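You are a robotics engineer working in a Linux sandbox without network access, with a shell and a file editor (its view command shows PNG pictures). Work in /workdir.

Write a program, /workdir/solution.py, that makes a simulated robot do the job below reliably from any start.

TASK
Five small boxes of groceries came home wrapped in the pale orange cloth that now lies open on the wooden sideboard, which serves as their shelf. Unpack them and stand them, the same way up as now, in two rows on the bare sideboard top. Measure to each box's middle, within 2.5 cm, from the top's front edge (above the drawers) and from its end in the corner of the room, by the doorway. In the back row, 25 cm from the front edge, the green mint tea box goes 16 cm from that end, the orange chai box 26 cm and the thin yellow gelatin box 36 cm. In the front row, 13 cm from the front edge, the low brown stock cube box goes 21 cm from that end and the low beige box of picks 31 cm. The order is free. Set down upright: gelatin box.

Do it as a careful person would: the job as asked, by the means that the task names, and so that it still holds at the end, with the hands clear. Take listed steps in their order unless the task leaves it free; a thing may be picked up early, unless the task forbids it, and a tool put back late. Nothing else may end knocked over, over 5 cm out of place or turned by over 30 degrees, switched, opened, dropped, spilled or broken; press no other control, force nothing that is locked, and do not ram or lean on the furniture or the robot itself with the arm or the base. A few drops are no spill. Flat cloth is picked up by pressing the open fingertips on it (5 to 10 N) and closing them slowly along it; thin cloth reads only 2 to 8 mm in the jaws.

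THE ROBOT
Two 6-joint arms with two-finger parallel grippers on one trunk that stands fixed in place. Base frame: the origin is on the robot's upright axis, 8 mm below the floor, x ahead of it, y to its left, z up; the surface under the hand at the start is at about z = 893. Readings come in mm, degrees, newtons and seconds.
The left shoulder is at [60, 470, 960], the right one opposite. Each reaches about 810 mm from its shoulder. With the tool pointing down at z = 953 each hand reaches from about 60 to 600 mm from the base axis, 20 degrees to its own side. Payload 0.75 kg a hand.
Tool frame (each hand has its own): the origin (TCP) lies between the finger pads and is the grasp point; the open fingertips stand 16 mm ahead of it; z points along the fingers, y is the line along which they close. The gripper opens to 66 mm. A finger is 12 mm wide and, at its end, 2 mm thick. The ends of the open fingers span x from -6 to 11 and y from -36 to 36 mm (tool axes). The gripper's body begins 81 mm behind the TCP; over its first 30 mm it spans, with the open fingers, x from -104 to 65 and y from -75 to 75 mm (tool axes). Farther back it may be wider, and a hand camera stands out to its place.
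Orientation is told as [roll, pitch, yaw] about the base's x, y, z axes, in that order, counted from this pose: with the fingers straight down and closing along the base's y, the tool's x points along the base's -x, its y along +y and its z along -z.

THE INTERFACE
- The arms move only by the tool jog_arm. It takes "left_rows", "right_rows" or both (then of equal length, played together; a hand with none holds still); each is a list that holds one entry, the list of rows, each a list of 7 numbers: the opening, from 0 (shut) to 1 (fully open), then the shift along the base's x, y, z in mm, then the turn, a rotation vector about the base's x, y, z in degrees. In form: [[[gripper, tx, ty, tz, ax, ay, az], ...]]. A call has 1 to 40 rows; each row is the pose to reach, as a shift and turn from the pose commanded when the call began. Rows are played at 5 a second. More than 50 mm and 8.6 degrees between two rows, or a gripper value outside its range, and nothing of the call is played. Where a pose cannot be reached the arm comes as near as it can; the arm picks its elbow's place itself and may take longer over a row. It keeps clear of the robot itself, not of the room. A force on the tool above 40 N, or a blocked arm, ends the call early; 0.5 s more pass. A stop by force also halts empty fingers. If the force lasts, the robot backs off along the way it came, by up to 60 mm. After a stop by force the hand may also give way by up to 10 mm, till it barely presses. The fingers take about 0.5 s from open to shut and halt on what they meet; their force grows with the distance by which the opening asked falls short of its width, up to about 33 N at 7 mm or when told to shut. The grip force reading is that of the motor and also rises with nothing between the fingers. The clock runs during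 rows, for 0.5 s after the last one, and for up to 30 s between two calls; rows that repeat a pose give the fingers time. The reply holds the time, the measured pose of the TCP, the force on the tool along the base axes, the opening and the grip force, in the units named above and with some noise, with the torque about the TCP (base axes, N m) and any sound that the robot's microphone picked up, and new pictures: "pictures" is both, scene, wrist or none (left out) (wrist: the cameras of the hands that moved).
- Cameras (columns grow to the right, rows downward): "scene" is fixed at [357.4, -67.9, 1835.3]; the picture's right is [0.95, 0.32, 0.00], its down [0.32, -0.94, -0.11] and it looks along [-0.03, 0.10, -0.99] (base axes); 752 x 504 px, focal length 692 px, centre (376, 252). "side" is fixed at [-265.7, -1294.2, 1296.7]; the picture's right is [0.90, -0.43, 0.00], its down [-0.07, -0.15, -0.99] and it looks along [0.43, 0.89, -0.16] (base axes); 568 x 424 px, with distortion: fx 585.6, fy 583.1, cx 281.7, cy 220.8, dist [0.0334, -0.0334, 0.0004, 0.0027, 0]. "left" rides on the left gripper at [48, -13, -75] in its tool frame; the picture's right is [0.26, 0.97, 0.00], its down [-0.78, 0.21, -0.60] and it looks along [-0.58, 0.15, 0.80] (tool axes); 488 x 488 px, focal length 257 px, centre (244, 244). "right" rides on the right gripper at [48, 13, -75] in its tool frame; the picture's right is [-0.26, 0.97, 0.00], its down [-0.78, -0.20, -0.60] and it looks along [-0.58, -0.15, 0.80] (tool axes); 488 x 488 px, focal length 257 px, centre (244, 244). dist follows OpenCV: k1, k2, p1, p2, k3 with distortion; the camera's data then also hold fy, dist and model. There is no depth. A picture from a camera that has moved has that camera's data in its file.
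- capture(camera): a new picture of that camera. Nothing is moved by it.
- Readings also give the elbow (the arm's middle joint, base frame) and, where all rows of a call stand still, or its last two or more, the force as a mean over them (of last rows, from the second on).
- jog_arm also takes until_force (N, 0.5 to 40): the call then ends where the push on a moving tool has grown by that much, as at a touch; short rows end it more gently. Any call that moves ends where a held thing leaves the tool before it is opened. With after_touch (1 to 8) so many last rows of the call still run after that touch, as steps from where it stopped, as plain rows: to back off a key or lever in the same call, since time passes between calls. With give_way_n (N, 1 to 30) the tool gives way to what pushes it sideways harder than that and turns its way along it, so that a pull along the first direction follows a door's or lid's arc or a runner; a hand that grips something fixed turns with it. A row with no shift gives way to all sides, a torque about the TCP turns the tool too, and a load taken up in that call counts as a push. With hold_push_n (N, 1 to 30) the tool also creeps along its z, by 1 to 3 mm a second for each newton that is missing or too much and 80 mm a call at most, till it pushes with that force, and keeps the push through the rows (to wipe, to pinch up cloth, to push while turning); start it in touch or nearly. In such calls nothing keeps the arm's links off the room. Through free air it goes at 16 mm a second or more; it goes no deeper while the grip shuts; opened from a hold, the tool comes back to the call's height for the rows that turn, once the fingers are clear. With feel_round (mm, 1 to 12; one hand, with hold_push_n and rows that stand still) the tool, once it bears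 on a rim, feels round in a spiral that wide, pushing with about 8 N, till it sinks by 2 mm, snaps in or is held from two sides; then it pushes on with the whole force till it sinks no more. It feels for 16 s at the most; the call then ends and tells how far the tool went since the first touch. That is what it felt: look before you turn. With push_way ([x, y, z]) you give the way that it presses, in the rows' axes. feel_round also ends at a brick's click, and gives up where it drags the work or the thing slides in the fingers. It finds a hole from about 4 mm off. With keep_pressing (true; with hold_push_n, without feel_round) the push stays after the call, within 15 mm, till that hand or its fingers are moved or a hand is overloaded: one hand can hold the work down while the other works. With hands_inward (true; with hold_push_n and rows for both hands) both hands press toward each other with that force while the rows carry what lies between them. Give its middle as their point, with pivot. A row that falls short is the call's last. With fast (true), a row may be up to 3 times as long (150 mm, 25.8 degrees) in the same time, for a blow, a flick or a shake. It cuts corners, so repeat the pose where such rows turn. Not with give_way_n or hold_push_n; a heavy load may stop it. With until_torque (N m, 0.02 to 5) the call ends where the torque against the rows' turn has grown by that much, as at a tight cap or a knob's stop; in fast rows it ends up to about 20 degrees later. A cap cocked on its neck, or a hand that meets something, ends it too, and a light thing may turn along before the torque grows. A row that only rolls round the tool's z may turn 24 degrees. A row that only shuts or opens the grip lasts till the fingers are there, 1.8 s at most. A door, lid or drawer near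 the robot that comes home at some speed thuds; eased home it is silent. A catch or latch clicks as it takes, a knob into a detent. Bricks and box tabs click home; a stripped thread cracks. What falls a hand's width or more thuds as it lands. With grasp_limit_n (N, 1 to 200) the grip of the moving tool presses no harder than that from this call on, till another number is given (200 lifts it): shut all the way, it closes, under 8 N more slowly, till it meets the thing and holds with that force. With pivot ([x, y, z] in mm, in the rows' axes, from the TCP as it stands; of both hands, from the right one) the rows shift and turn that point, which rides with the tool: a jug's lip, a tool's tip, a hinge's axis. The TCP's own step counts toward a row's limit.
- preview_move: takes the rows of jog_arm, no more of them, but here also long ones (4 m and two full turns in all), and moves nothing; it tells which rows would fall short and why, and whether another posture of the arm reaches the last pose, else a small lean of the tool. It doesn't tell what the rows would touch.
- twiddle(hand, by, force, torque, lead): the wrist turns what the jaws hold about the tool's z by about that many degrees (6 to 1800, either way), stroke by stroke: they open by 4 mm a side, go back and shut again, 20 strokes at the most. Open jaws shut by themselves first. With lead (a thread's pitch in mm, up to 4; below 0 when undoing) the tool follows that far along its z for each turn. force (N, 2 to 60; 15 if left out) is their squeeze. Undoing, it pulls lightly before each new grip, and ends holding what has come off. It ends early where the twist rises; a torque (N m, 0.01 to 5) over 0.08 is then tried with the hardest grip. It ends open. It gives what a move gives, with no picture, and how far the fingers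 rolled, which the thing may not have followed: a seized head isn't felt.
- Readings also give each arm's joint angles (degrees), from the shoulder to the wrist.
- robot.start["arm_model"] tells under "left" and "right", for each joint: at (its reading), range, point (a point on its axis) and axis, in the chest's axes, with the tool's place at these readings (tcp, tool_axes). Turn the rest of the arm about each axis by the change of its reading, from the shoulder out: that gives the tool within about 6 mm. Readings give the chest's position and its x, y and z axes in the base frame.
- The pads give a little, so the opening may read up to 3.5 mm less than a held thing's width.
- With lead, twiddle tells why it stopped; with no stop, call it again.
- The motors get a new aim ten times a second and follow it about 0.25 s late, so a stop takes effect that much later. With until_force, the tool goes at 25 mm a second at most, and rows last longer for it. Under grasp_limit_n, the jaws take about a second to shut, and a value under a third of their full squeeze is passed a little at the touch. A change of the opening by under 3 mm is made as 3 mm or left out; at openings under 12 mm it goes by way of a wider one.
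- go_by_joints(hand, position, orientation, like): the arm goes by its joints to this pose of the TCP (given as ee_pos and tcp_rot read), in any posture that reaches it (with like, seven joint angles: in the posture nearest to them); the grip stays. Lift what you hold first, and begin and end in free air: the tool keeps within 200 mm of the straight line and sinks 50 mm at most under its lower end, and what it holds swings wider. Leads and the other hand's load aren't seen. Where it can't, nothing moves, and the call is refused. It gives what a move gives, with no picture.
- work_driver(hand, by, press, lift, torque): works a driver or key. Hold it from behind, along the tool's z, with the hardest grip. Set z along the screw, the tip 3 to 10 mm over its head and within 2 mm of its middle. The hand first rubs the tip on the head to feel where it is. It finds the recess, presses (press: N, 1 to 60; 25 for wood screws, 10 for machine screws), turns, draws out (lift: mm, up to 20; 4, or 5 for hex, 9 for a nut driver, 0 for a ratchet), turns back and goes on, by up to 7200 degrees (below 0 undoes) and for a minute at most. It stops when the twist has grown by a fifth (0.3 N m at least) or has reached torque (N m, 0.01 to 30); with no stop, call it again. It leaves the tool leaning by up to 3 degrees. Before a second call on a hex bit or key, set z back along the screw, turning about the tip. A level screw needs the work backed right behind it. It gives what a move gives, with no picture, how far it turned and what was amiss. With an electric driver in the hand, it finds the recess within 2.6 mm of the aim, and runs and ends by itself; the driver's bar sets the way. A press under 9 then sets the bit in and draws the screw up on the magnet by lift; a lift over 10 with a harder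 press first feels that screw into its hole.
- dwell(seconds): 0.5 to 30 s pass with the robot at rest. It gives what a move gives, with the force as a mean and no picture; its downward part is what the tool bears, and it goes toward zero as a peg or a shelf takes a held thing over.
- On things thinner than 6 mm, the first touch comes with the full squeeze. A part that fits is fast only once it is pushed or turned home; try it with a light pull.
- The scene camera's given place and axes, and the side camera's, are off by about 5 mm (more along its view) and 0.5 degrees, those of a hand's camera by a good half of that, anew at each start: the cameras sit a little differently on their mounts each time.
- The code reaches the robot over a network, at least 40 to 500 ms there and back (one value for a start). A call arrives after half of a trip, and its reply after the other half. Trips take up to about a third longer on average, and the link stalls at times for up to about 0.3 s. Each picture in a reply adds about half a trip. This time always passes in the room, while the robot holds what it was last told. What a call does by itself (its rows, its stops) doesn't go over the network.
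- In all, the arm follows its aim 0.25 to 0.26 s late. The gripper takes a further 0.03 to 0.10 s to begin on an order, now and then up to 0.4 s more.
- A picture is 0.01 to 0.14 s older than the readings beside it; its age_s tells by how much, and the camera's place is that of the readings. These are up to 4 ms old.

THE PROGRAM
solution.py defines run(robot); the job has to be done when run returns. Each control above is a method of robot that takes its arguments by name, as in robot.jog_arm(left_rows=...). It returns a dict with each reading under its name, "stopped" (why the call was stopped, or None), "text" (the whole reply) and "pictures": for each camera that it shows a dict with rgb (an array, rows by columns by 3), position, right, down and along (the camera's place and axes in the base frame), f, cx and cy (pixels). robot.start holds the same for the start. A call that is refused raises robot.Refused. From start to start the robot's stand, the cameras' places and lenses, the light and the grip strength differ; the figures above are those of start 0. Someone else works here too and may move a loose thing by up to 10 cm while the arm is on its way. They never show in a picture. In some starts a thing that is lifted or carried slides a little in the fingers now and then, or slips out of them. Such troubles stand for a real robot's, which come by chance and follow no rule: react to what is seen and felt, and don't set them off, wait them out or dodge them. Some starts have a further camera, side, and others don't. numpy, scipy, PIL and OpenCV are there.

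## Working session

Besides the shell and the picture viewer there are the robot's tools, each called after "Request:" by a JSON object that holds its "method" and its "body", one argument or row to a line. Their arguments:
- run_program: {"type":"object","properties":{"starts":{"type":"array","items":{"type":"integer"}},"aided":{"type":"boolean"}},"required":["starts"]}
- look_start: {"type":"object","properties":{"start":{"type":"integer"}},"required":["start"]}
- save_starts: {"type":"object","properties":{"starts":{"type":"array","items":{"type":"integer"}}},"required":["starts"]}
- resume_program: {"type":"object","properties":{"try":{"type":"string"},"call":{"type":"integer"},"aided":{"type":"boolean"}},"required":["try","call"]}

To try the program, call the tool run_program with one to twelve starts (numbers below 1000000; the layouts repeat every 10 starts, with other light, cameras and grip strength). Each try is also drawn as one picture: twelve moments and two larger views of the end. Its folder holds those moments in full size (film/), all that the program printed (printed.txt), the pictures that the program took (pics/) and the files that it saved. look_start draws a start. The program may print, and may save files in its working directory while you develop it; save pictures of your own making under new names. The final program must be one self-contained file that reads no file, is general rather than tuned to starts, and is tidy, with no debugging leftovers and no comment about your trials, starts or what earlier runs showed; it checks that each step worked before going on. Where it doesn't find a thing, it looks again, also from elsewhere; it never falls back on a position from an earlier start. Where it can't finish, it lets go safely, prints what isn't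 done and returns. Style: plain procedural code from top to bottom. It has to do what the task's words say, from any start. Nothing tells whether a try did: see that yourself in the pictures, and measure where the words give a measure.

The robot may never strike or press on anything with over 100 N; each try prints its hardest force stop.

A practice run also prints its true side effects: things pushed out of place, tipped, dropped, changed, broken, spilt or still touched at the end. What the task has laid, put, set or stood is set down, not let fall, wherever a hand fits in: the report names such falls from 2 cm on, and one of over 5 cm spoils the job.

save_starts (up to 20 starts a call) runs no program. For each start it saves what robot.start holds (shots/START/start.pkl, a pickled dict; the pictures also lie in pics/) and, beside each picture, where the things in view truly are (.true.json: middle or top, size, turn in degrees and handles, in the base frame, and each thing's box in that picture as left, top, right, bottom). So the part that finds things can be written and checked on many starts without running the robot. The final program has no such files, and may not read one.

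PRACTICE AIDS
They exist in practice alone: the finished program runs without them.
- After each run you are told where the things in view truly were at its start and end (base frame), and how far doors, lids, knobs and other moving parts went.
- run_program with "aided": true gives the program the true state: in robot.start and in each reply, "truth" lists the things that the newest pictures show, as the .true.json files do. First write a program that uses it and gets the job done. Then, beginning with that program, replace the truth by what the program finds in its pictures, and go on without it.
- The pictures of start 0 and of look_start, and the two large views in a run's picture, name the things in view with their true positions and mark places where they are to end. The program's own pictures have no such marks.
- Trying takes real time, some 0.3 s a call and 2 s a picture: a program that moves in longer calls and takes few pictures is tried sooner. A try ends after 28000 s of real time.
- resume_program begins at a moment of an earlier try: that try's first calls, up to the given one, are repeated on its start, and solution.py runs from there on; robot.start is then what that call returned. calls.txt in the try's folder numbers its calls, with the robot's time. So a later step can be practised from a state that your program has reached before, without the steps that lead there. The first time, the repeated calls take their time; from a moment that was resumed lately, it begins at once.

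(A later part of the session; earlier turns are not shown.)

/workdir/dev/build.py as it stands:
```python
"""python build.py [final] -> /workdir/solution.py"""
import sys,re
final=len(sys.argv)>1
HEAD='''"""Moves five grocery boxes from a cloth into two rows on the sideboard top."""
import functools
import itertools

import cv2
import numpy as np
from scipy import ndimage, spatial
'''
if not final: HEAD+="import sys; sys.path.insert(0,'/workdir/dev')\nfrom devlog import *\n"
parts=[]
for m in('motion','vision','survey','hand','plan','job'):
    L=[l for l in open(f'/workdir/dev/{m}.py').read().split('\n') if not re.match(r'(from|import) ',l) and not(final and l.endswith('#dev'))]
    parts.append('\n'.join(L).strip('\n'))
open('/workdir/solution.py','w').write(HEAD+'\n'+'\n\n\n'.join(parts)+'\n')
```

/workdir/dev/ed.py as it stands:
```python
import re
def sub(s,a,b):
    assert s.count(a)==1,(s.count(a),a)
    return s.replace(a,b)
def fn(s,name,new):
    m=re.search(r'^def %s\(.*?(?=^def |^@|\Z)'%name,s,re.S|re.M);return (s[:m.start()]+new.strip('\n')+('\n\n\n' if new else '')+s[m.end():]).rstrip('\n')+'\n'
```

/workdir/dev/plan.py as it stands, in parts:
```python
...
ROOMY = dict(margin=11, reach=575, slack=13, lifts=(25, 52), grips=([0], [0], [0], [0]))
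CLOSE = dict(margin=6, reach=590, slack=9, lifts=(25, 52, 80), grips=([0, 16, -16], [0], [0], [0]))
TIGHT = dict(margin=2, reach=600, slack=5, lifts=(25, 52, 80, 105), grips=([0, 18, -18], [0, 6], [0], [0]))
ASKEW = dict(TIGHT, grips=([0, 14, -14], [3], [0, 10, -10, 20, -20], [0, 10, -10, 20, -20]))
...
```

View /workdir/v/a.png

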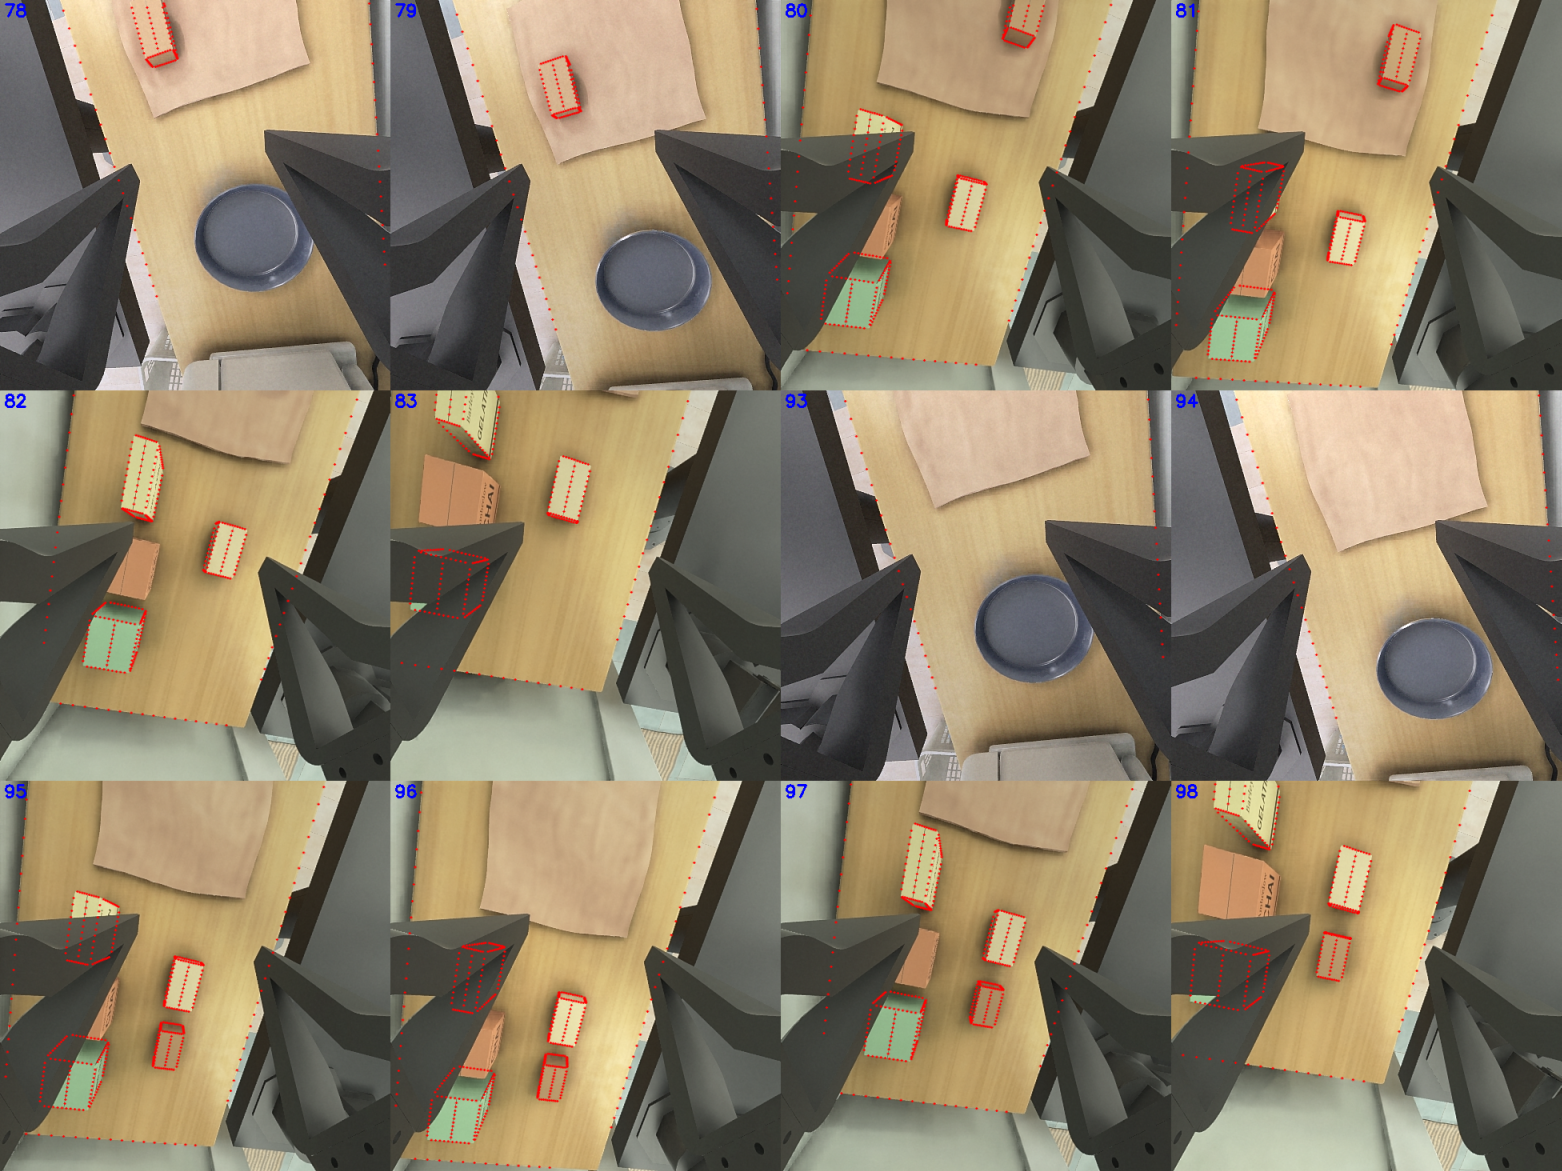

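```bash
cd /workdir/dev; ls force.py 2>/dev/null; python build.py
```

```text
(no output)
```

Request:
{"method": "run_program", "body": {
  "starts": [31,35,36,37,38,39,40,41,42,43,44,45],
  "aided": true
}}

```text
start 31: the program ran to its end; ended at 361 s after 124 calls; force stops 0; side effects: none; picture: runs/015_start31/film.png
truly, at the start (base frame, mm): mint tea box middle [413.0, 55.0, 922.0], turned 88.0 degrees; sideboard top top [478.0, -150.0, 886.0], turned -92.0 degrees; chai box middle [408.0, -85.0, 922.0], turned 88.0 degrees; gelatin box middle [533.0, 50.0, 931.0], turned 88.0 degrees; stock cubes box middle [528.0, -90.0, 907.0], turned 88.0 degrees; picks box middle [481.0, -18.0, 907.0], turned 88.0 degrees; microfibre cloth middle [481.0, -18.0, 889.0], its own corners [[589.0, -121.0, 889.0], [585.0, 84.0, 891.0], [379.0, 80.0, 889.0], [383.0, -124.0, 889.0]], 100% lying open; batteries drawer middle [429.0, -41.0, 753.0], slid to 0.0 (shut 0.0, open 260.0); key dish middle [471.0, -320.0, 905.0], turned 88.0 degrees; matches drawer middle [437.0, 174.0, 753.0], slid to 0.0 (shut 0.0, open 260.0); bulbs drawer middle [421.0, -255.0, 753.0], slid to 0.0 (shut 0.0, open 260.0); tealights drawer middle [446.0, 388.0, 753.0], slid to 0.0 (shut 0.0, open 260.0)
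truly, at the end (base frame, mm): mint tea box middle [571.0, 353.0, 916.0], turned 89.0 degrees; sideboard top top [478.0, -150.0, 886.0], turned -92.0 degrees; chai box middle [565.0, 255.0, 916.0], turned 87.0 degrees; gelatin box middle [560.0, 158.0, 926.0], turned 90.0 degrees; stock cubes box middle [451.0, 307.0, 901.0], turned 88.0 degrees; picks box middle [445.0, 210.0, 901.0], turned 89.0 degrees; air fryer temperature dial middle [293.0, -608.0, 1117.0], turned to 0.0 degrees (shut 0.0, open 270.0); key dish middle [471.0, -320.0, 905.0], turned 88.0 degrees
truly, parts that move: batteries drawer slides from 0 (shut) to 260 (open) mm: 0 at the start, 0 to 0 on the way, 0 at the end; matches drawer slides from 0 (shut) to 260 (open) mm: 0 at the start, 0 to 0 on the way, 0 at the end; bulbs drawer slides from 0 (shut) to 260 (open) mm: 0 at the start, 0 to 0 on the way, 0 at the end; tealights drawer slides from 0 (shut) to 260 (open) mm: 0 at the start, 0 to 0 on the way, 0 at the end; stamps drawer slides from 0 (shut) to 260 (open) mm: 0 at the start, 0 to 0 on the way, 0 at the end; pegs drawer slides from 0 (shut) to 260 (open) mm: 0 at the start, 0 to 0 on the way, 0 at the end; buttons drawer slides from 0 (shut) to 260 (open) mm: 0 at the start, 0 to 0 on the way, 0 at the end; keys drawer slides from 0 (shut) to 260 (open) mm: 0 at the start, 0 to 0 on the way, 0 at the end

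start 35: the program ran to its end; ended at 316 s after 122 calls; force stops 0; side effects: none; picture: runs/015_start35/film.png
truly, at the start (base frame, mm): mint tea box middle [392.0, 96.0, 917.0], turned 96.0 degrees; sideboard top top [485.0, -97.0, 882.0], turned -84.0 degrees; chai box middle [407.0, -43.0, 917.0], turned 96.0 degrees; gelatin box middle [512.0, 108.0, 927.0], turned 96.0 degrees; stock cubes box middle [526.0, -31.0, 902.0], turned 96.0 degrees; picks box middle [469.0, 34.0, 902.0], turned 96.0 degrees; microfibre cloth middle [469.0, 33.0, 885.0], its own corners [[591.0, -53.0, 885.0], [558.0, 149.0, 886.0], [354.0, 117.0, 885.0], [387.0, -85.0, 885.0]], 100% lying open; tealights drawer middle [378.0, 431.0, 749.0], slid to 0.0 (shut 0.0, open 260.0); matches drawer middle [399.0, 217.0, 749.0], slid to 0.0 (shut 0.0, open 260.0); batteries drawer middle [421.0, 4.0, 749.0], slid to 0.0 (shut 0.0, open 260.0); key dish middle [502.0, -267.0, 900.0], turned 96.0 degrees; bulbs drawer middle [443.0, -210.0, 749.0], slid to 0.0 (shut 0.0, open 260.0)
truly, at the end (base frame, mm): mint tea box middle [505.0, 423.0, 912.0], turned 95.0 degrees; sideboard top top [485.0, -97.0, 882.0], turned -84.0 degrees; chai box middle [513.0, 323.0, 912.0], turned 96.0 degrees; gelatin box middle [522.0, 221.0, 922.0], turned 96.0 degrees; stock cubes box middle [390.0, 358.0, 897.0], turned 96.0 degrees; picks box middle [400.0, 258.0, 897.0], turned 96.0 degrees; air fryer temperature dial middle [366.0, -577.0, 1113.0], turned to 0.0 degrees (shut 0.0, open 270.0); key dish middle [502.0, -267.0, 900.0], turned 96.0 degrees
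truly, parts that move: tealights drawer slides from 0 (shut) to 260 (open) mm: 0 at the start, 0 to 0 on the way, 0 at the end; matches drawer slides from 0 (shut) to 260 (open) mm: 0 at the start, 0 to 0 on the way, 0 at the end; batteries drawer slides from 0 (shut) to 260 (open) mm: 0 at the start, 0 to 0 on the way, 0 at the end; bulbs drawer slides from 0 (shut) to 260 (open) mm: 0 at the start, 0 to 0 on the way, 0 at the end; pegs drawer slides from 0 (shut) to 260 (open) mm: 0 at the start, 0 to 0 on the way, 0 at the end; stamps drawer slides from 0 (shut) to 260 (open) mm: 0 at the start, 0 to 0 on the way, 0 at the end; keys drawer slides from 0 (shut) to 260 (open) mm: 0 at the start, 0 to 0 on the way, 0 at the end; air fryer temperature dial turns from 0 (shut) to 270 (open) degrees: 0 at the start, 0 to 0 on the way, 0 at the end
stock cube box: it slipped out of the fingers; looking again

start 36: the program ran to its end; ended at 246 s after 95 calls; force stops 0; side effects: none; picture: runs/015_start36/film.png
truly, at the start (base frame, mm): mint tea box middle [407.0, 112.0, 913.0], turned 93.0 degrees; sideboard top top [490.0, -86.0, 878.0], turned -87.0 degrees; chai box middle [415.0, -28.0, 913.0], turned 93.0 degrees; gelatin box middle [527.0, 118.0, 923.0], turned 93.0 degrees; stock cubes box middle [534.0, -21.0, 898.0], turned 93.0 degrees; picks box middle [481.0, 46.0, 898.0], turned 93.0 degrees; microfibre cloth middle [481.0, 46.0, 881.0], its own corners [[598.0, -46.0, 881.0], [575.0, 157.0, 882.0], [370.0, 134.0, 881.0], [393.0, -69.0, 881.0]], 100% lying open; key dish middle [500.0, -256.0, 896.0], turned 93.0 degrees; batteries drawer middle [432.0, 18.0, 744.0], slid to 0.0 (shut 0.0, open 260.0); bulbs drawer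 middle [443.0, -196.0, 744.0], slid to 0.0 (shut 0.0, open 260.0); matches drawer middle [420.0, 233.0, 744.0], slid to 0.0 (shut 0.0, open 260.0)
truly, at the end (base frame, mm): mint tea box middle [534.0, 424.0, 908.0], turned 93.0 degrees; sideboard top top [490.0, -86.0, 878.0], turned -87.0 degrees; chai box middle [541.0, 323.0, 908.0], turned 93.0 degrees; gelatin box middle [543.0, 226.0, 918.0], turned 93.0 degrees; stock cubes box middle [416.0, 364.0, 893.0], turned 92.0 degrees; picks box middle [423.0, 269.0, 893.0], turned 93.0 degrees; air fryer temperature dial middle [349.0, -559.0, 1109.0], turned to 0.0 degrees (shut 0.0, open 270.0); key dish middle [500.0, -256.0, 896.0], turned 93.0 degrees
truly, parts that move: batteries drawer slides from 0 (shut) to 260 (open) mm: 0 at the start, 0 to 0 on the way, 0 at the end; bulbs drawer slides from 0 (shut) to 260 (open) mm: 0 at the start, 0 to 0 on the way, 0 at the end; matches drawer slides from 0 (shut) to 260 (open) mm: 0 at the start, 0 to 0 on the way, 0 at the end; stamps drawer slides from 0 (shut) to 260 (open) mm: 0 at the start, 0 to 0 on the way, 0 at the end; pegs drawer slides from 0 (shut) to 260 (open) mm: 0 at the start, 0 to 0 on the way, 0 at the end; keys drawer slides from 0 (shut) to 260 (open) mm: 0 at the start, 0 to 0 on the way, 0 at the end; air fryer temperature dial turns from 0 (shut) to 270 (open) degrees: 0 at the start, 0 to 0 on the way, 0 at the end; buttons drawer slides from 0 (shut) to 260 (open) mm: 0 at the start, 0 to 0 on the way, 0 at the end

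start 37: the program ran to its end; ended at 262 s after 91 calls; force stops 0; side effects: none; picture: runs/015_start37/film.png
truly, at the start (base frame, mm): mint tea box middle [381.0, 112.0, 916.0], turned 96.0 degrees; sideboard top top [475.0, -82.0, 881.0], turned -84.0 degrees; chai box middle [396.0, -28.0, 916.0], turned 96.0 degrees; gelatin box middle [501.0, 124.0, 925.0], turned 96.0 degrees; stock cubes box middle [515.0, -15.0, 901.0], turned 96.0 degrees; picks box middle [458.0, 49.0, 901.0], turned 96.0 degrees; microfibre cloth middle [458.0, 49.0, 883.0], its own corners [[580.0, -37.0, 884.0], [547.0, 165.0, 885.0], [343.0, 132.0, 883.0], [377.0, -70.0, 883.0]], 100% lying open; batteries drawer middle [410.0, 19.0, 747.0], slid to 0.0 (shut 0.0, open 260.0); key dish middle [493.0, -251.0, 899.0], turned 96.0 degrees; tealights drawer middle [365.0, 446.0, 747.0], slid to 0.0 (shut 0.0, open 260.0); bulbs drawer middle [433.0, -194.0, 747.0], slid to 0.0 (shut 0.0, open 260.0); matches drawer middle [388.0, 233.0, 747.0], slid to 0.0 (shut 0.0, open 260.0)
truly, at the end (base frame, mm): mint tea box middle [491.0, 429.0, 911.0], turned 96.0 degrees; sideboard top top [475.0, -82.0, 881.0], turned -84.0 degrees; chai box middle [502.0, 332.0, 911.0], turned 99.0 degrees; gelatin box middle [510.0, 232.0, 921.0], turned 97.0 degrees; stock cubes box middle [378.0, 369.0, 896.0], turned 97.0 degrees; picks box middle [388.0, 271.0, 896.0], turned 97.0 degrees; air fryer temperature dial middle [358.0, -562.0, 1111.0], turned to 0.0 degrees (shut 0.0, open 270.0); key dish middle [493.0, -251.0, 899.0], turned 96.0 degrees; microfibre cloth middle [458.0, 49.0, 884.0], its own corners [[580.0, -37.0, 884.0], [547.0, 165.0, 885.0],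 [343.0, 132.0, 885.0], [377.0, -70.0, 885.0]], 100% lying open; matches drawer middle [388.0, 233.0, 747.0], slid to 0.0 (shut 0.0, open 260.0)
truly, parts that move: batteries drawer slides from 0 (shut) to 260 (open) mm: 0 at the start, 0 to 0 on the way, 0 at the end; tealights drawer slides from 0 (shut) to 260 (open) mm: 0 at the start, 0 to 0 on the way, 0 at the end; bulbs drawer slides from 0 (shut) to 260 (open) mm: 0 at the start, 0 to 0 on the way, 0 at the end; matches drawer slides from 0 (shut) to 260 (open) mm: 0 at the start, 0 to 0 on the way, 0 at the end; pegs drawer slides from 0 (shut) to 260 (open) mm: 0 at the start, 0 to 0 on the way, 0 at the end; stamps drawer slides from 0 (shut) to 260 (open) mm: 0 at the start, 0 to 0 on the way, 0 at the end; keys drawer slides from 0 (shut) to 260 (open) mm: 0 at the start, 0 to 0 on the way, 0 at the end; air fryer temperature dial turns from 0 (shut) to 270 (open) degrees: 0 at the start, 0 to 0 on the way, 0 at the end

start 38: the program ran to its end; ended at 278 s after 108 calls; force stops 0; side effects: none; picture: runs/015_start38/film.png
truly, at the start (base frame, mm): mint tea box middle [374.0, 94.0, 922.0], turned 93.0 degrees; sideboard top top [456.0, -105.0, 887.0], turned -87.0 degrees; chai box middle [381.0, -46.0, 922.0], turned 93.0 degrees; gelatin box middle [494.0, 99.0, 932.0], turned 93.0 degrees; stock cubes box middle [500.0, -41.0, 907.0], turned 93.0 degrees; picks box middle [447.0, 27.0, 907.0], turned 93.0 degrees; air fryer temperature dial middle [311.0, -577.0, 1117.0], turned to 0.0 degrees (shut 0.0, open 270.0); air fryer timer dial middle [316.0, -667.0, 1117.0], turned to 0.0 degrees (shut 0.0, open 270.0); air fryer middle [463.0, -615.0, 1042.0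], turned -87.0 degrees; air fryer basket middle [383.0, -619.0, 975.0], slid to 0.0 (shut 0.0, open 195.0); key dish middle [464.0, -275.0, 905.0], turned 93.0 degrees; air fryer plug middle [648.0, -376.0, 1052.0], turned -87.0 degrees; microfibre cloth middle [447.0, 27.0, 890.0], its own corners [[564.0, -66.0, 890.0], [542.0, 138.0, 891.0], [337.0, 116.0, 890.0], [359.0, -87.0, 890.0]], 100% lying open; matches drawer middle [387.0, 214.0, 753.0], slid to 0.0 (shut 0.0, open 260.0); air fryer cord middle [635.0, -459.0, 916.0]; pencils drawer middle [418.0, -429.0, 753.0], slid to 0.0 (shut 0.0, open 260.0)
truly, at the end (base frame, mm): mint tea box middle [508.0, 408.0, 917.0], turned 92.0 degrees; sideboard top top [456.0, -105.0, 887.0], turned -87.0 degrees; chai box middle [513.0, 310.0, 917.0], turned 93.0 degrees; gelatin box middle [511.0, 205.0, 927.0], turned 92.0 degrees; stock cubes box middle [391.0, 353.0, 902.0], turned 93.0 degrees; picks box middle [392.0, 251.0, 902.0], turned 94.0 degrees; air fryer temperature dial middle [311.0, -577.0, 1117.0], turned to 0.0 degrees (shut 0.0, open 270.0); key dish middle [464.0, -275.0, 905.0], turned 93.0 degrees; microfibre cloth middle [447.0, 27.0, 890.0], its own corners [[564.0, -66.0, 890.0], [542.0, 138.0, 891.0], [337.0, 116.0, 891.0], [360.0, -86.0, 891.0]], 100% lying open; matches drawer middle [387.0, 214.0, 753.0], slid to 0.0 (shut 0.0, open 260.0)
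truly, parts that move: air fryer temperature dial turns from 0 (shut) to 270 (open) degrees: 0 at the start, 0 to 0 on the way, 0 at the end; air fryer timer dial turns from 0 (shut) to 270 (open) degrees: 0 at the start, 0 to 0 on the way, 0 at the end; air fryer basket slides from 0 (shut) to 195 (open) mm: 0 at the start, 0 to 0 on the way, 0 at the end; matches drawer slides from 0 (shut) to 260 (open) mm: 0 at the start, 0 to 0 on the way, 0 at the end; pencils drawer slides from 0 (shut) to 260 (open) mm: 0 at the start, 0 to 0 on the way, 0 at the end; bulbs drawer slides from 0 (shut) to 260 (open) mm: 0 at the start, 0 to 0 on the way, 0 at the end; batteries drawer slides from 0 (shut) to 260 (open) mm: 0 at the start, 0 to 0 on the way, 0 at the end; pegs drawer slides from 0 (shut) to 260 (open) mm: 0 at the start, 0 to 0 on the way, 0 at the end

start 39: the program ran to its end; ended at 319 s after 117 calls; force stops 0; side effects: none; picture: runs/015_start39/film.png
truly, at the start (base frame, mm): mint tea box middle [370.0, 75.0, 924.0], turned 94.0 degrees; sideboard top top [457.0, -121.0, 889.0], turned -86.0 degrees; chai box middle [380.0, -65.0, 924.0], turned 94.0 degrees; gelatin box middle [489.0, 84.0, 934.0], turned 94.0 degrees; stock cubes box middle [500.0, -56.0, 909.0], turned 94.0 degrees; picks box middle [445.0, 10.0, 909.0], turned 94.0 degrees; microfibre cloth middle [445.0, 10.0, 891.0], its own corners [[564.0, -79.0, 892.0], [536.0, 123.0, 893.0], [332.0, 96.0, 891.0], [360.0, -106.0, 891.0]], 100% lying open; batteries drawer middle [396.0, -18.0, 755.0], slid to 0.0 (shut 0.0, open 260.0); tealights drawer middle [363.0, 410.0, 755.0], slid to 0.0 (shut 0.0, open 260.0); key dish middle [470.0, -291.0, 907.0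], turned 94.0 degrees; matches drawer middle [380.0, 196.0, 755.0], slid to 0.0 (shut 0.0, open 260.0); bulbs drawer middle [413.0, -232.0, 755.0], slid to 0.0 (shut 0.0, open 260.0)
truly, at the end (base frame, mm): mint tea box middle [490.0, 389.0, 919.0], turned 94.0 degrees; sideboard top top [457.0, -121.0, 889.0], turned -86.0 degrees; chai box middle [496.0, 291.0, 919.0], turned 95.0 degrees; gelatin box middle [502.0, 193.0, 929.0], turned 94.0 degrees; stock cubes box middle [375.0, 334.0, 904.0], turned 94.0 degrees; picks box middle [381.0, 234.0, 904.0], turned 93.0 degrees; key dish middle [470.0, -291.0, 907.0], turned 94.0 degrees; air fryer temperature dial middle [327.0, -598.0, 1119.0], turned to 0.0 degrees (shut 0.0, open 270.0); matches drawer middle [380.0, 196.0, 755.0], slid to 0.0 (shut 0.0, open 260.0); microfibre cloth middle [444.0, 10.0, 892.0], its own corners [[564.0, -79.0, 892.0], [536.0, 123.0, 893.0], [332.0, 95.0, 893.0], [360.0, -107.0, 893.0]], 100% lying open
truly, parts that move: batteries drawer slides from 0 (shut) to 260 (open) mm: 0 at the start, 0 to 0 on the way, 0 at the end; tealights drawer slides from 0 (shut) to 260 (open) mm: 0 at the start, 0 to 0 on the way, 0 at the end; matches drawer slides from 0 (shut) to 260 (open) mm: 0 at the start, 0 to 0 on the way, 0 at the end; bulbs drawer slides from 0 (shut) to 260 (open) mm: 0 at the start, 0 to 0 on the way, 0 at the end; air fryer temperature dial turns from 0 (shut) to 270 (open) degrees: 0 at the start, 0 to 0 on the way, 0 at the end; pegs drawer slides from 0 (shut) to 260 (open) mm: 0 at the start, 0 to 0 on the way, 0 at the end; stamps drawer slides from 0 (shut) to 260 (open) mm: 0 at the start, 0 to 0 on the way, 0 at the end; keys drawer slides from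 0 (shut) to 260 (open) mm: 0 at the start, 0 to 0 on the way, 0 at the end
gelatin box: it was not where the fingers went for it; looking again

start 40: the program ran to its end; ended at 368 s after 138 calls; force stops 0; side effects: none; picture: runs/015_start40/film.png
truly, at the start (base frame, mm): mint tea box middle [394.0, 25.0, 928.0], turned 84.0 degrees; sideboard top top [446.0, -184.0, 893.0], turned -96.0 degrees; chai box middle [380.0, -115.0, 928.0], turned 84.0 degrees; gelatin box middle [513.0, 12.0, 938.0], turned 84.0 degrees; stock cubes box middle [499.0, -127.0, 913.0], turned 84.0 degrees; picks box middle [456.0, -52.0, 913.0], turned 84.0 degrees; microfibre cloth middle [456.0, -52.0, 896.0], its own corners [[558.0, -161.0, 896.0], [567.0, 43.0, 897.0], [361.0, 52.0, 896.0], [352.0, -152.0, 896.0]], 100% lying open; batteries drawer middle [404.0, -72.0, 760.0], slid to 0.0 (shut 0.0, open 260.0); matches drawer middle [425.0, 142.0, 760.0], slid to 0.0 (shut 0.0, open 260.0); tealights drawer middle [446.0, 356.0, 760.0], slid to 0.0 (shut 0.0, open 260.0); key dish middle [429.0, -353.0, 911.0], turned 84.0 degrees; bulbs drawer middle [382.0, -285.0, 760.0], slid to 0.0 (shut 0.0, open 260.0)
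truly, at the end (base frame, mm): mint tea box middle [569.0, 319.0, 923.0], turned 84.0 degrees; sideboard top top [446.0, -184.0, 893.0], turned -96.0 degrees; chai box middle [557.0, 219.0, 923.0], turned 85.0 degrees; gelatin box middle [545.0, 117.0, 933.0], turned 84.0 degrees; stock cubes box middle [445.0, 280.0, 908.0], turned 84.0 degrees; picks box middle [437.0, 177.0, 908.0], turned 85.0 degrees; key dish middle [429.0, -353.0, 911.0], turned 84.0 degrees; air fryer temperature dial middle [233.0, -630.0, 1124.0], turned to 0.0 degrees (shut 0.0, open 270.0); microfibre cloth middle [456.0, -52.0, 896.0], its own corners [[558.0, -161.0, 896.0], [567.0, 43.0, 898.0], [361.0, 52.0, 898.0], [352.0, -151.0, 897.0]], 100% lying open; bulbs drawer middle [382.0, -285.0, 760.0], slid to 0.0 (shut 0.0, open 260.0)
truly, parts that move: batteries drawer slides from 0 (shut) to 260 (open) mm: 0 at the start, 0 to 0 on the way, 0 at the end; matches drawer slides from 0 (shut) to 260 (open) mm: 0 at the start, 0 to 0 on the way, 0 at the end; tealights drawer slides from 0 (shut) to 260 (open) mm: 0 at the start, 0 to 0 on the way, 0 at the end; bulbs drawer slides from 0 (shut) to 260 (open) mm: 0 at the start, 0 to 0 on the way, 0 at the end; pegs drawer slides from 0 (shut) to 260 (open) mm: 0 at the start, 0 to 0 on the way, 0 at the end; stamps drawer slides from 0 (shut) to 260 (open) mm: 0 at the start, 0 to 0 on the way, 0 at the end; keys drawer slides from 0 (shut) to 260 (open) mm: 0 at the start, 0 to 0 on the way, 0 at the end; air fryer temperature dial turns from 0 (shut) to 270 (open) degrees: 0 at the start, 0 to 0 on the way, 0 at the end

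start 41: the program ran to its end; ended at 327 s after 121 calls; force stops 0; side effects: none; picture: runs/015_start41/film.png
truly, at the start (base frame, mm): mint tea box middle [413.0, 54.0, 922.0], turned 88.0 degrees; sideboard top top [478.0, -150.0, 886.0], turned -92.0 degrees; chai box middle [408.0, -86.0, 922.0], turned 88.0 degrees; gelatin box middle [533.0, 49.0, 931.0], turned 88.0 degrees; stock cubes box middle [528.0, -90.0, 907.0], turned 88.0 degrees; picks box middle [481.0, -18.0, 907.0], turned 88.0 degrees; microfibre cloth middle [481.0, -18.0, 889.0], its own corners [[589.0, -121.0, 889.0], [585.0, 83.0, 891.0], [379.0, 80.0, 889.0], [383.0, -124.0, 889.0]], 100% lying open; batteries drawer middle [429.0, -41.0, 753.0], slid to 0.0 (shut 0.0, open 260.0); key dish middle [471.0, -320.0, 905.0], turned 88.0 degrees; bulbs drawer middle [420.0, -255.0, 753.0], slid to 0.0 (shut 0.0, open 260.0); matches drawer middle [437.0, 174.0, 753.0], slid to 0.0 (shut 0.0, open 260.0); tealights drawer middle [446.0, 388.0, 753.0], slid to 0.0 (shut 0.0, open 260.0)
truly, at the end (base frame, mm): mint tea box middle [569.0, 355.0, 916.0], turned 88.0 degrees; sideboard top top [478.0, -150.0, 886.0], turned -92.0 degrees; chai box middle [566.0, 256.0, 916.0], turned 87.0 degrees; gelatin box middle [561.0, 152.0, 926.0], turned 87.0 degrees; stock cubes box middle [447.0, 307.0, 901.0], turned 88.0 degrees; picks box middle [444.0, 211.0, 901.0], turned 89.0 degrees; air fryer temperature dial middle [293.0, -608.0, 1117.0], turned to 0.0 degrees (shut 0.0, open 270.0); key dish middle [471.0, -320.0, 905.0], turned 88.0 degrees
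truly, parts that move: batteries drawer slides from 0 (shut) to 260 (open) mm: 0 at the start, 0 to 0 on the way, 0 at the end; bulbs drawer slides from 0 (shut) to 260 (open) mm: 0 at the start, 0 to 0 on the way, 0 at the end; matches drawer slides from 0 (shut) to 260 (open) mm: 0 at the start, 0 to 0 on the way, 0 at the end; tealights drawer slides from 0 (shut) to 260 (open) mm: 0 at the start, 0 to 0 on the way, 0 at the end; pegs drawer slides from 0 (shut) to 260 (open) mm: 0 at the start, 0 to 0 on the way, 0 at the end; stamps drawer slides from 0 (shut) to 260 (open) mm: 0 at the start, 0 to 0 on the way, 0 at the end; keys drawer slides from 0 (shut) to 260 (open) mm: 0 at the start, 0 to 0 on the way, 0 at the end; air fryer temperature dial turns from 0 (shut) to 270 (open) degrees: 0 at the start, 0 to 0 on the way, 0 at the end

start 42: the program ran to its end; ended at 285 s after 106 calls; force stops 0; side effects: none; picture: runs/015_start42/film.png
truly, at the start (base frame, mm): mint tea box middle [376.0, 85.0, 923.0], turned 92.0 degrees; sideboard top top [456.0, -114.0, 888.0], turned -88.0 degrees; chai box middle [381.0, -55.0, 923.0], turned 92.0 degrees; gelatin box middle [496.0, 90.0, 933.0], turned 92.0 degrees; stock cubes box middle [501.0, -50.0, 908.0], turned 92.0 degrees; picks box middle [448.0, 18.0, 908.0], turned 92.0 degrees; microfibre cloth middle [448.0, 18.0, 891.0], its own corners [[564.0, -76.0, 891.0], [544.0, 128.0, 892.0], [339.0, 108.0, 891.0], [359.0, -95.0, 891.0]], 100% lying open; batteries drawer middle [399.0, -9.0, 754.0], slid to 0.0 (shut 0.0, open 260.0); tealights drawer middle [383.0, 420.0, 754.0], slid to 0.0 (shut 0.0, open 260.0); matches drawer middle [391.0, 206.0, 754.0], slid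 to 0.0 (shut 0.0, open 260.0); key dish middle [462.0, -284.0, 906.0], turned 92.0 degrees; bulbs drawer middle [407.0, -223.0, 754.0], slid to 0.0 (shut 0.0, open 260.0)
truly, at the end (base frame, mm): mint tea box middle [509.0, 398.0, 918.0], turned 92.0 degrees; sideboard top top [456.0, -114.0, 888.0], turned -88.0 degrees; chai box middle [515.0, 301.0, 918.0], turned 92.0 degrees; gelatin box middle [515.0, 198.0, 928.0], turned 93.0 degrees; stock cubes box middle [393.0, 345.0, 903.0], turned 92.0 degrees; picks box middle [394.0, 244.0, 903.0], turned 92.0 degrees; air fryer temperature dial middle [306.0, -585.0, 1118.0], turned to 0.0 degrees (shut 0.0, open 270.0); key dish middle [462.0, -284.0, 906.0], turned 92.0 degrees; microfibre cloth middle [448.0, 18.0, 891.0], its own corners [[564.0, -76.0, 891.0], [544.0, 127.0, 892.0], [339.0, 108.0, 892.0], [359.0, -95.0, 892.0]], 100% lying open; matches drawer middle [391.0, 206.0, 754.0], slid to 0.0 (shut 0.0, open 260.0)
truly, parts that move: batteries drawer slides from 0 (shut) to 260 (open) mm: 0 at the start, 0 to 0 on the way, 0 at the end; tealights drawer slides from 0 (shut) to 260 (open) mm: 0 at the start, 0 to 0 on the way, 0 at the end; matches drawer slides from 0 (shut) to 260 (open) mm: 0 at the start, 0 to 0 on the way, 0 at the end; bulbs drawer slides from 0 (shut) to 260 (open) mm: 0 at the start, 0 to 0 on the way, 0 at the end; air fryer temperature dial turns from 0 (shut) to 270 (open) degrees: 0 at the start, 0 to 0 on the way, 0 at the end; pegs drawer slides from 0 (shut) to 260 (open) mm: 0 at the start, 0 to 0 on the way, 0 at the end; stamps drawer slides from 0 (shut) to 260 (open) mm: 0 at the start, 0 to 0 on the way, 0 at the end; keys drawer slides from 0 (shut) to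 260 (open) mm: 0 at the start, 0 to 0 on the way, 0 at the end

start 43: the program ran to its end; ended at 355 s after 123 calls; force stops 0; side effects: none; picture: runs/015_start43/film.png
truly, at the start (base frame, mm): mint tea box middle [418.0, 63.0, 923.0], turned 93.0 degrees; sideboard top top [500.0, -135.0, 888.0], turned -87.0 degrees; chai box middle [424.0, -77.0, 923.0], turned 93.0 degrees; gelatin box middle [538.0, 69.0, 933.0], turned 93.0 degrees; stock cubes box middle [544.0, -71.0, 908.0], turned 93.0 degrees; picks box middle [491.0, -4.0, 908.0], turned 93.0 degrees; microfibre cloth middle [491.0, -4.0, 891.0], its own corners [[608.0, -96.0, 891.0], [586.0, 107.0, 892.0], [381.0, 86.0, 891.0], [403.0, -118.0, 891.0]], 100% lying open; batteries drawer middle [441.0, -31.0, 754.0], slid to 0.0 (shut 0.0, open 260.0); key dish middle [508.0, -305.0, 906.0], turned 93.0 degrees; matches drawer middle [431.0, 184.0, 754.0], slid to 0.0 (shut 0.0, open 260.0); bulbs drawer middle [452.0, -245.0, 754.0], slid to 0.0 (shut 0.0, open 260.0); tealights drawer middle [421.0, 398.0, 754.0], slid to 0.0 (shut 0.0, open 260.0)
truly, at the end (base frame, mm): mint tea box middle [545.0, 379.0, 918.0], turned 92.0 degrees; sideboard top top [500.0, -135.0, 888.0], turned -87.0 degrees; chai box middle [551.0, 278.0, 918.0], turned 92.0 degrees; gelatin box middle [552.0, 180.0, 928.0], turned 93.0 degrees; stock cubes box middle [429.0, 323.0, 903.0], turned 93.0 degrees; picks box middle [435.0, 223.0, 903.0], turned 92.0 degrees; air fryer temperature dial middle [355.0, -608.0, 1119.0], turned to 0.0 degrees (shut 0.0, open 270.0); key dish middle [508.0, -305.0, 906.0], turned 93.0 degrees
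truly, parts that move: batteries drawer slides from 0 (shut) to 260 (open) mm: 0 at the start, 0 to 0 on the way, 0 at the end; matches drawer slides from 0 (shut) to 260 (open) mm: 0 at the start, 0 to 0 on the way, 0 at the end; bulbs drawer slides from 0 (shut) to 260 (open) mm: 0 at the start, 0 to 0 on the way, 0 at the end; tealights drawer slides from 0 (shut) to 260 (open) mm: 0 at the start, 0 to 0 on the way, 0 at the end; stamps drawer slides from 0 (shut) to 260 (open) mm: 0 at the start, 0 to 0 on the way, 0 at the end; pegs drawer slides from 0 (shut) to 260 (open) mm: 0 at the start, 0 to 0 on the way, 0 at the end; keys drawer slides from 0 (shut) to 260 (open) mm: 0 at the start, 0 to 0 on the way, 0 at the end; air fryer temperature dial turns from 0 (shut) to 270 (open) degrees: 0 at the start, 0 to 0 on the way, 0 at the end
chai box: it slid in the fingers as it was lifted; looking again

start 44: the program ran to its end; ended at 366 s after 126 calls; force stops 0; side effects: none; picture: runs/015_start44/film.png
truly, at the start (base frame, mm): mint tea box middle [400.0, 70.0, 928.0], turned 93.0 degrees; sideboard top top [482.0, -128.0, 893.0], turned -87.0 degrees; chai box middle [407.0, -70.0, 928.0], turned 93.0 degrees; gelatin box middle [520.0, 76.0, 938.0], turned 93.0 degrees; stock cubes box middle [527.0, -64.0, 913.0], turned 93.0 degrees; picks box middle [473.0, 4.0, 913.0], turned 93.0 degrees; microfibre cloth middle [473.0, 3.0, 896.0], its own corners [[590.0, -89.0, 896.0], [569.0, 114.0, 897.0], [364.0, 93.0, 896.0], [385.0, -110.0, 896.0]], 100% lying open; batteries drawer middle [424.0, -23.0, 760.0], slid to 0.0 (shut 0.0, open 260.0); key dish middle [490.0, -298.0, 911.0], turned 93.0 degrees; matches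 drawer middle [414.0, 191.0, 760.0], slid to 0.0 (shut 0.0, open 260.0); bulbs drawer middle [434.0, -238.0, 760.0], slid to 0.0 (shut 0.0, open 260.0); tealights drawer middle [404.0, 405.0, 760.0], slid to 0.0 (shut 0.0, open 260.0)
truly, at the end (base frame, mm): mint tea box middle [533.0, 387.0, 923.0], turned 93.0 degrees; sideboard top top [482.0, -128.0, 893.0], turned -87.0 degrees; chai box middle [537.0, 287.0, 923.0], turned 92.0 degrees; gelatin box middle [538.0, 187.0, 933.0], turned 94.0 degrees; stock cubes box middle [416.0, 332.0, 908.0], turned 94.0 degrees; picks box middle [419.0, 232.0, 908.0], turned 94.0 degrees; key dish middle [490.0, -298.0, 911.0], turned 93.0 degrees
truly, parts that move: batteries drawer slides from 0 (shut) to 260 (open) mm: 0 at the start, 0 to 0 on the way, 0 at the end; matches drawer slides from 0 (shut) to 260 (open) mm: 0 at the start, 0 to 0 on the way, 0 at the end; bulbs drawer slides from 0 (shut) to 260 (open) mm: 0 at the start, 0 to 0 on the way, 0 at the end; tealights drawer slides from 0 (shut) to 260 (open) mm: 0 at the start, 0 to 0 on the way, 0 at the end; pegs drawer slides from 0 (shut) to 260 (open) mm: 0 at the start, 0 to 0 on the way, 0 at the end; stamps drawer slides from 0 (shut) to 260 (open) mm: 0 at the start, 0 to 0 on the way, 0 at the end; keys drawer slides from 0 (shut) to 260 (open) mm: 0 at the start, 0 to 0 on the way, 0 at the end; air fryer temperature dial turns from 0 (shut) to 270 (open) degrees: 0 at the start, 0 to 0 on the way, 0 at the end

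start 45: the program ran to its end; ended at 288 s after 94 calls; force stops 0; side effects: none; picture: runs/015_start45/film.png
truly, at the start (base frame, mm): mint tea box middle [392.0, 96.0, 917.0], turned 96.0 degrees; sideboard top top [485.0, -97.0, 882.0], turned -84.0 degrees; chai box middle [407.0, -43.0, 917.0], turned 96.0 degrees; gelatin box middle [512.0, 108.0, 927.0], turned 96.0 degrees; stock cubes box middle [526.0, -31.0, 902.0], turned 96.0 degrees; picks box middle [469.0, 34.0, 902.0], turned 96.0 degrees; microfibre cloth middle [469.0, 33.0, 885.0], its own corners [[591.0, -53.0, 885.0], [558.0, 149.0, 886.0], [354.0, 117.0, 885.0], [387.0, -85.0, 885.0]], 100% lying open; batteries drawer middle [421.0, 4.0, 749.0], slid to 0.0 (shut 0.0, open 260.0); key dish middle [502.0, -267.0, 900.0], turned 96.0 degrees; tealights drawer middle [378.0, 431.0, 749.0], slid to 0.0 (shut 0.0, open 260.0); bulbs drawer middle [443.0, -210.0, 749.0], slid to 0.0 (shut 0.0, open 260.0); matches drawer middle [399.0, 217.0, 749.0], slid to 0.0 (shut 0.0, open 260.0)
truly, at the end (base frame, mm): mint tea box middle [505.0, 418.0, 912.0], turned 96.0 degrees; sideboard top top [485.0, -97.0, 882.0], turned -84.0 degrees; chai box middle [519.0, 319.0, 912.0], turned 96.0 degrees; gelatin box middle [523.0, 217.0, 922.0], turned 96.0 degrees; stock cubes box middle [393.0, 355.0, 897.0], turned 97.0 degrees; picks box middle [403.0, 255.0, 897.0], turned 96.0 degrees; air fryer temperature dial middle [366.0, -577.0, 1113.0], turned to 0.0 degrees (shut 0.0, open 270.0); key dish middle [502.0, -267.0, 900.0], turned 96.0 degrees; microfibre cloth middle [463.0, 29.0, 885.0], its own corners [[587.0, -54.0, 885.0], [549.0, 147.0, 886.0], [347.0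, 109.0, 887.0], [384.0, -88.0, 886.0]], 100% lying open; matches drawer middle [399.0, 217.0, 749.0], slid to 0.0 (shut 0.0, open 260.0)
truly, parts that move: batteries drawer slides from 0 (shut) to 260 (open) mm: 0 at the start, 0 to 0 on the way, 0 at the end; tealights drawer slides from 0 (shut) to 260 (open) mm: 0 at the start, 0 to 0 on the way, 0 at the end; bulbs drawer slides from 0 (shut) to 260 (open) mm: 0 at the start, 0 to 0 on the way, 0 at the end; matches drawer slides from 0 (shut) to 260 (open) mm: 0 at the start, 0 to 0 on the way, 0 at the end; air fryer temperature dial turns from 0 (shut) to 270 (open) degrees: 0 at the start, 0 to 0 on the way, 0 at the end; pegs drawer slides from 0 (shut) to 260 (open) mm: 0 at the start, 0 to 0 on the way, 0 at the end; stamps drawer slides from 0 (shut) to 260 (open) mm: 0 at the start, 0 to 0 on the way, 0 at the end; keys drawer slides from 0 (shut) to 260 (open) mm: 0 at the start, 0 to 0 on the way, 0 at the end
```

```bash
cd /workdir/dev; python digest.py '015*' | cut -c1-230
```

```text
015_start31 8 moves F36 cha 0.50/0.50 sto 0.45/0.17 FINAL min(4,7) t0 cha(2,5) t0 gel(0,3) t0 sto(4,9) t0 pic(1,6) t0
015_start35 8 moves F37 cha 0.45/0.45 sto 0.48/0.33 FINAL min(-4,6) t0 cha(-4,4) t0 gel(-1,2) t0 sto(-1,5) t0 pic(-1,5) t0
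    mint tea left L0 m11  near [-1.1] g [-0.9  3.5 -1.2] c [-1.   3.6 -1.6] held 0.7:0,-0° 0.7:3,1° 0.7:0,-0° 0.7:0,-0° down [-1.1, -1.5]
    stock cube left L0 m11  near [-2.0] g [ 0.   1.  -0.8] c [-0.1  0.7 -3.1] held  down [] STOP stopped in row 4 (left hand): the held thing left the tool; the commanded pose is now the measured one TROUBLE it slipped out of the 
015_start36 6 moves F30 cha 0.42/0.37 sto 0.41/0.23 FINAL min(3,3) t0 cha(4,4) t0 gel(1,1) t0 sto(7,2) t0 pic(2,4) t0
    gelatin left L20 m11  near [-0.2] g [-0.3  0.5  2.4] c [-1.4  0.9 -0.3] held 0.7:1,-0° 0.6:0,0° 0.7:-0,-0° 0.7:-0,1° 0.6:-9,0° down [0.6, -2.0, -2.0]
015_start37 6 moves F33 cha 0.45/0.45 sto 0.45/0.21 FINAL min(3,1) t0 cha(1,2) t0 gel(1,0) t0 sto(1,3) t0 pic(0,2) t0
015_start38 7 moves F33 cha 0.53/0.45 sto 0.42/0.24 FINAL min(0,11) t0 cha(0,11) t0 gel(3,3) t0 sto(0,11) t0 pic(1,7) t0
015_start39 8 moves F36 cha 0.51/0.45 sto 0.52/0.36 FINAL min(4,0) t0 cha(2,0) t0 gel(0,0) t0 sto(0,2) t0 pic(1,1) t0
    gelatin left L15 m11  near [0.6] g [-0.3  0.1  9. ] c held  down [] TROUBLE it was not where the fingers went for it
015_start40 9 moves F34 cha 0.64/0.50 sto 0.50/0.32 FINAL min(-2,2) t0 cha(-1,0) t0 gel(0,0) t0 sto(0,3) t0 pic(2,5) t0
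    mint tea left L10 m11  near [-2.0, 0.2] g [-1.  3. -3.] c [-0.7  3.  -4.5] held 0.7:0,-0° 0.7:0,-0° 0.7:-0,-1° 0.7:-7,0° down [-0.1, 0.0]
    picks left L15 m11  near [-1.4] g [-0.8 -0.7 -0.7] c [-1.7  1.  -1.5] held 0.6:0,1° 0.7:0,-1° 0.7:0,-0° 0.7:-0,-1° 0.6:-6,0° down [3.3, 0.5, 0.6]
015_start41 8 moves F34 cha 0.50/0.47 sto 0.49/0.18 FINAL min(2,5) t0 cha(1,6) t0 gel(5,4) t0 sto(4,5) t0 pic(0,5) t0
015_start42 7 moves F37 cha 0.44/0.44 sto 0.53/0.33 FINAL min(0,3) t0 cha(-2,5) t0 gel(0,2) t0 sto(0,5) t0 pic(0,3) t0
015_start43 8 moves F34 cha 0.53/0.43 sto 0.46/0.22 FINAL min(0,4) t0 cha(0,5) t0 gel(-1,0) t0 sto(0,5) t0 pic(0,6) t0
    chai left L0 m11  near [0.2] g [ 1.1 -1.   1. ] c [ 1.2 -0.9 -0.4] held 0.6:24,0° 0.7:0,-0° 0.7:-0,0° down [-0.3, -0.6] TROUBLE it slid in the fingers as it was lifted
015_start44 8 moves F38 cha 0.56/0.56 sto 0.49/0.20 FINAL min(-1,10) t0 cha(-1,9) t0 gel(-1,4) t0 sto(-2,10) t0 pic(-2,8) t0
015_start45 6 moves F40 cha 0.56/0.56 sto 0.48/0.15 FINAL min(0,6) t0 cha(0,9) t0 gel(2,3) t0 sto(1,8) t0 pic(1,7) t0
    mint tea left L0 m11  near [1.2] g [-1.6 -0.9  0.5] c [-1.7 -0.9 -0.9] held 0.7:1,-0° 0.7:0,0° 0.7:-0,0° 0.7:-2,-0° 0.7:-7,-0° down [1.7, -0.9, -0.4]
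```

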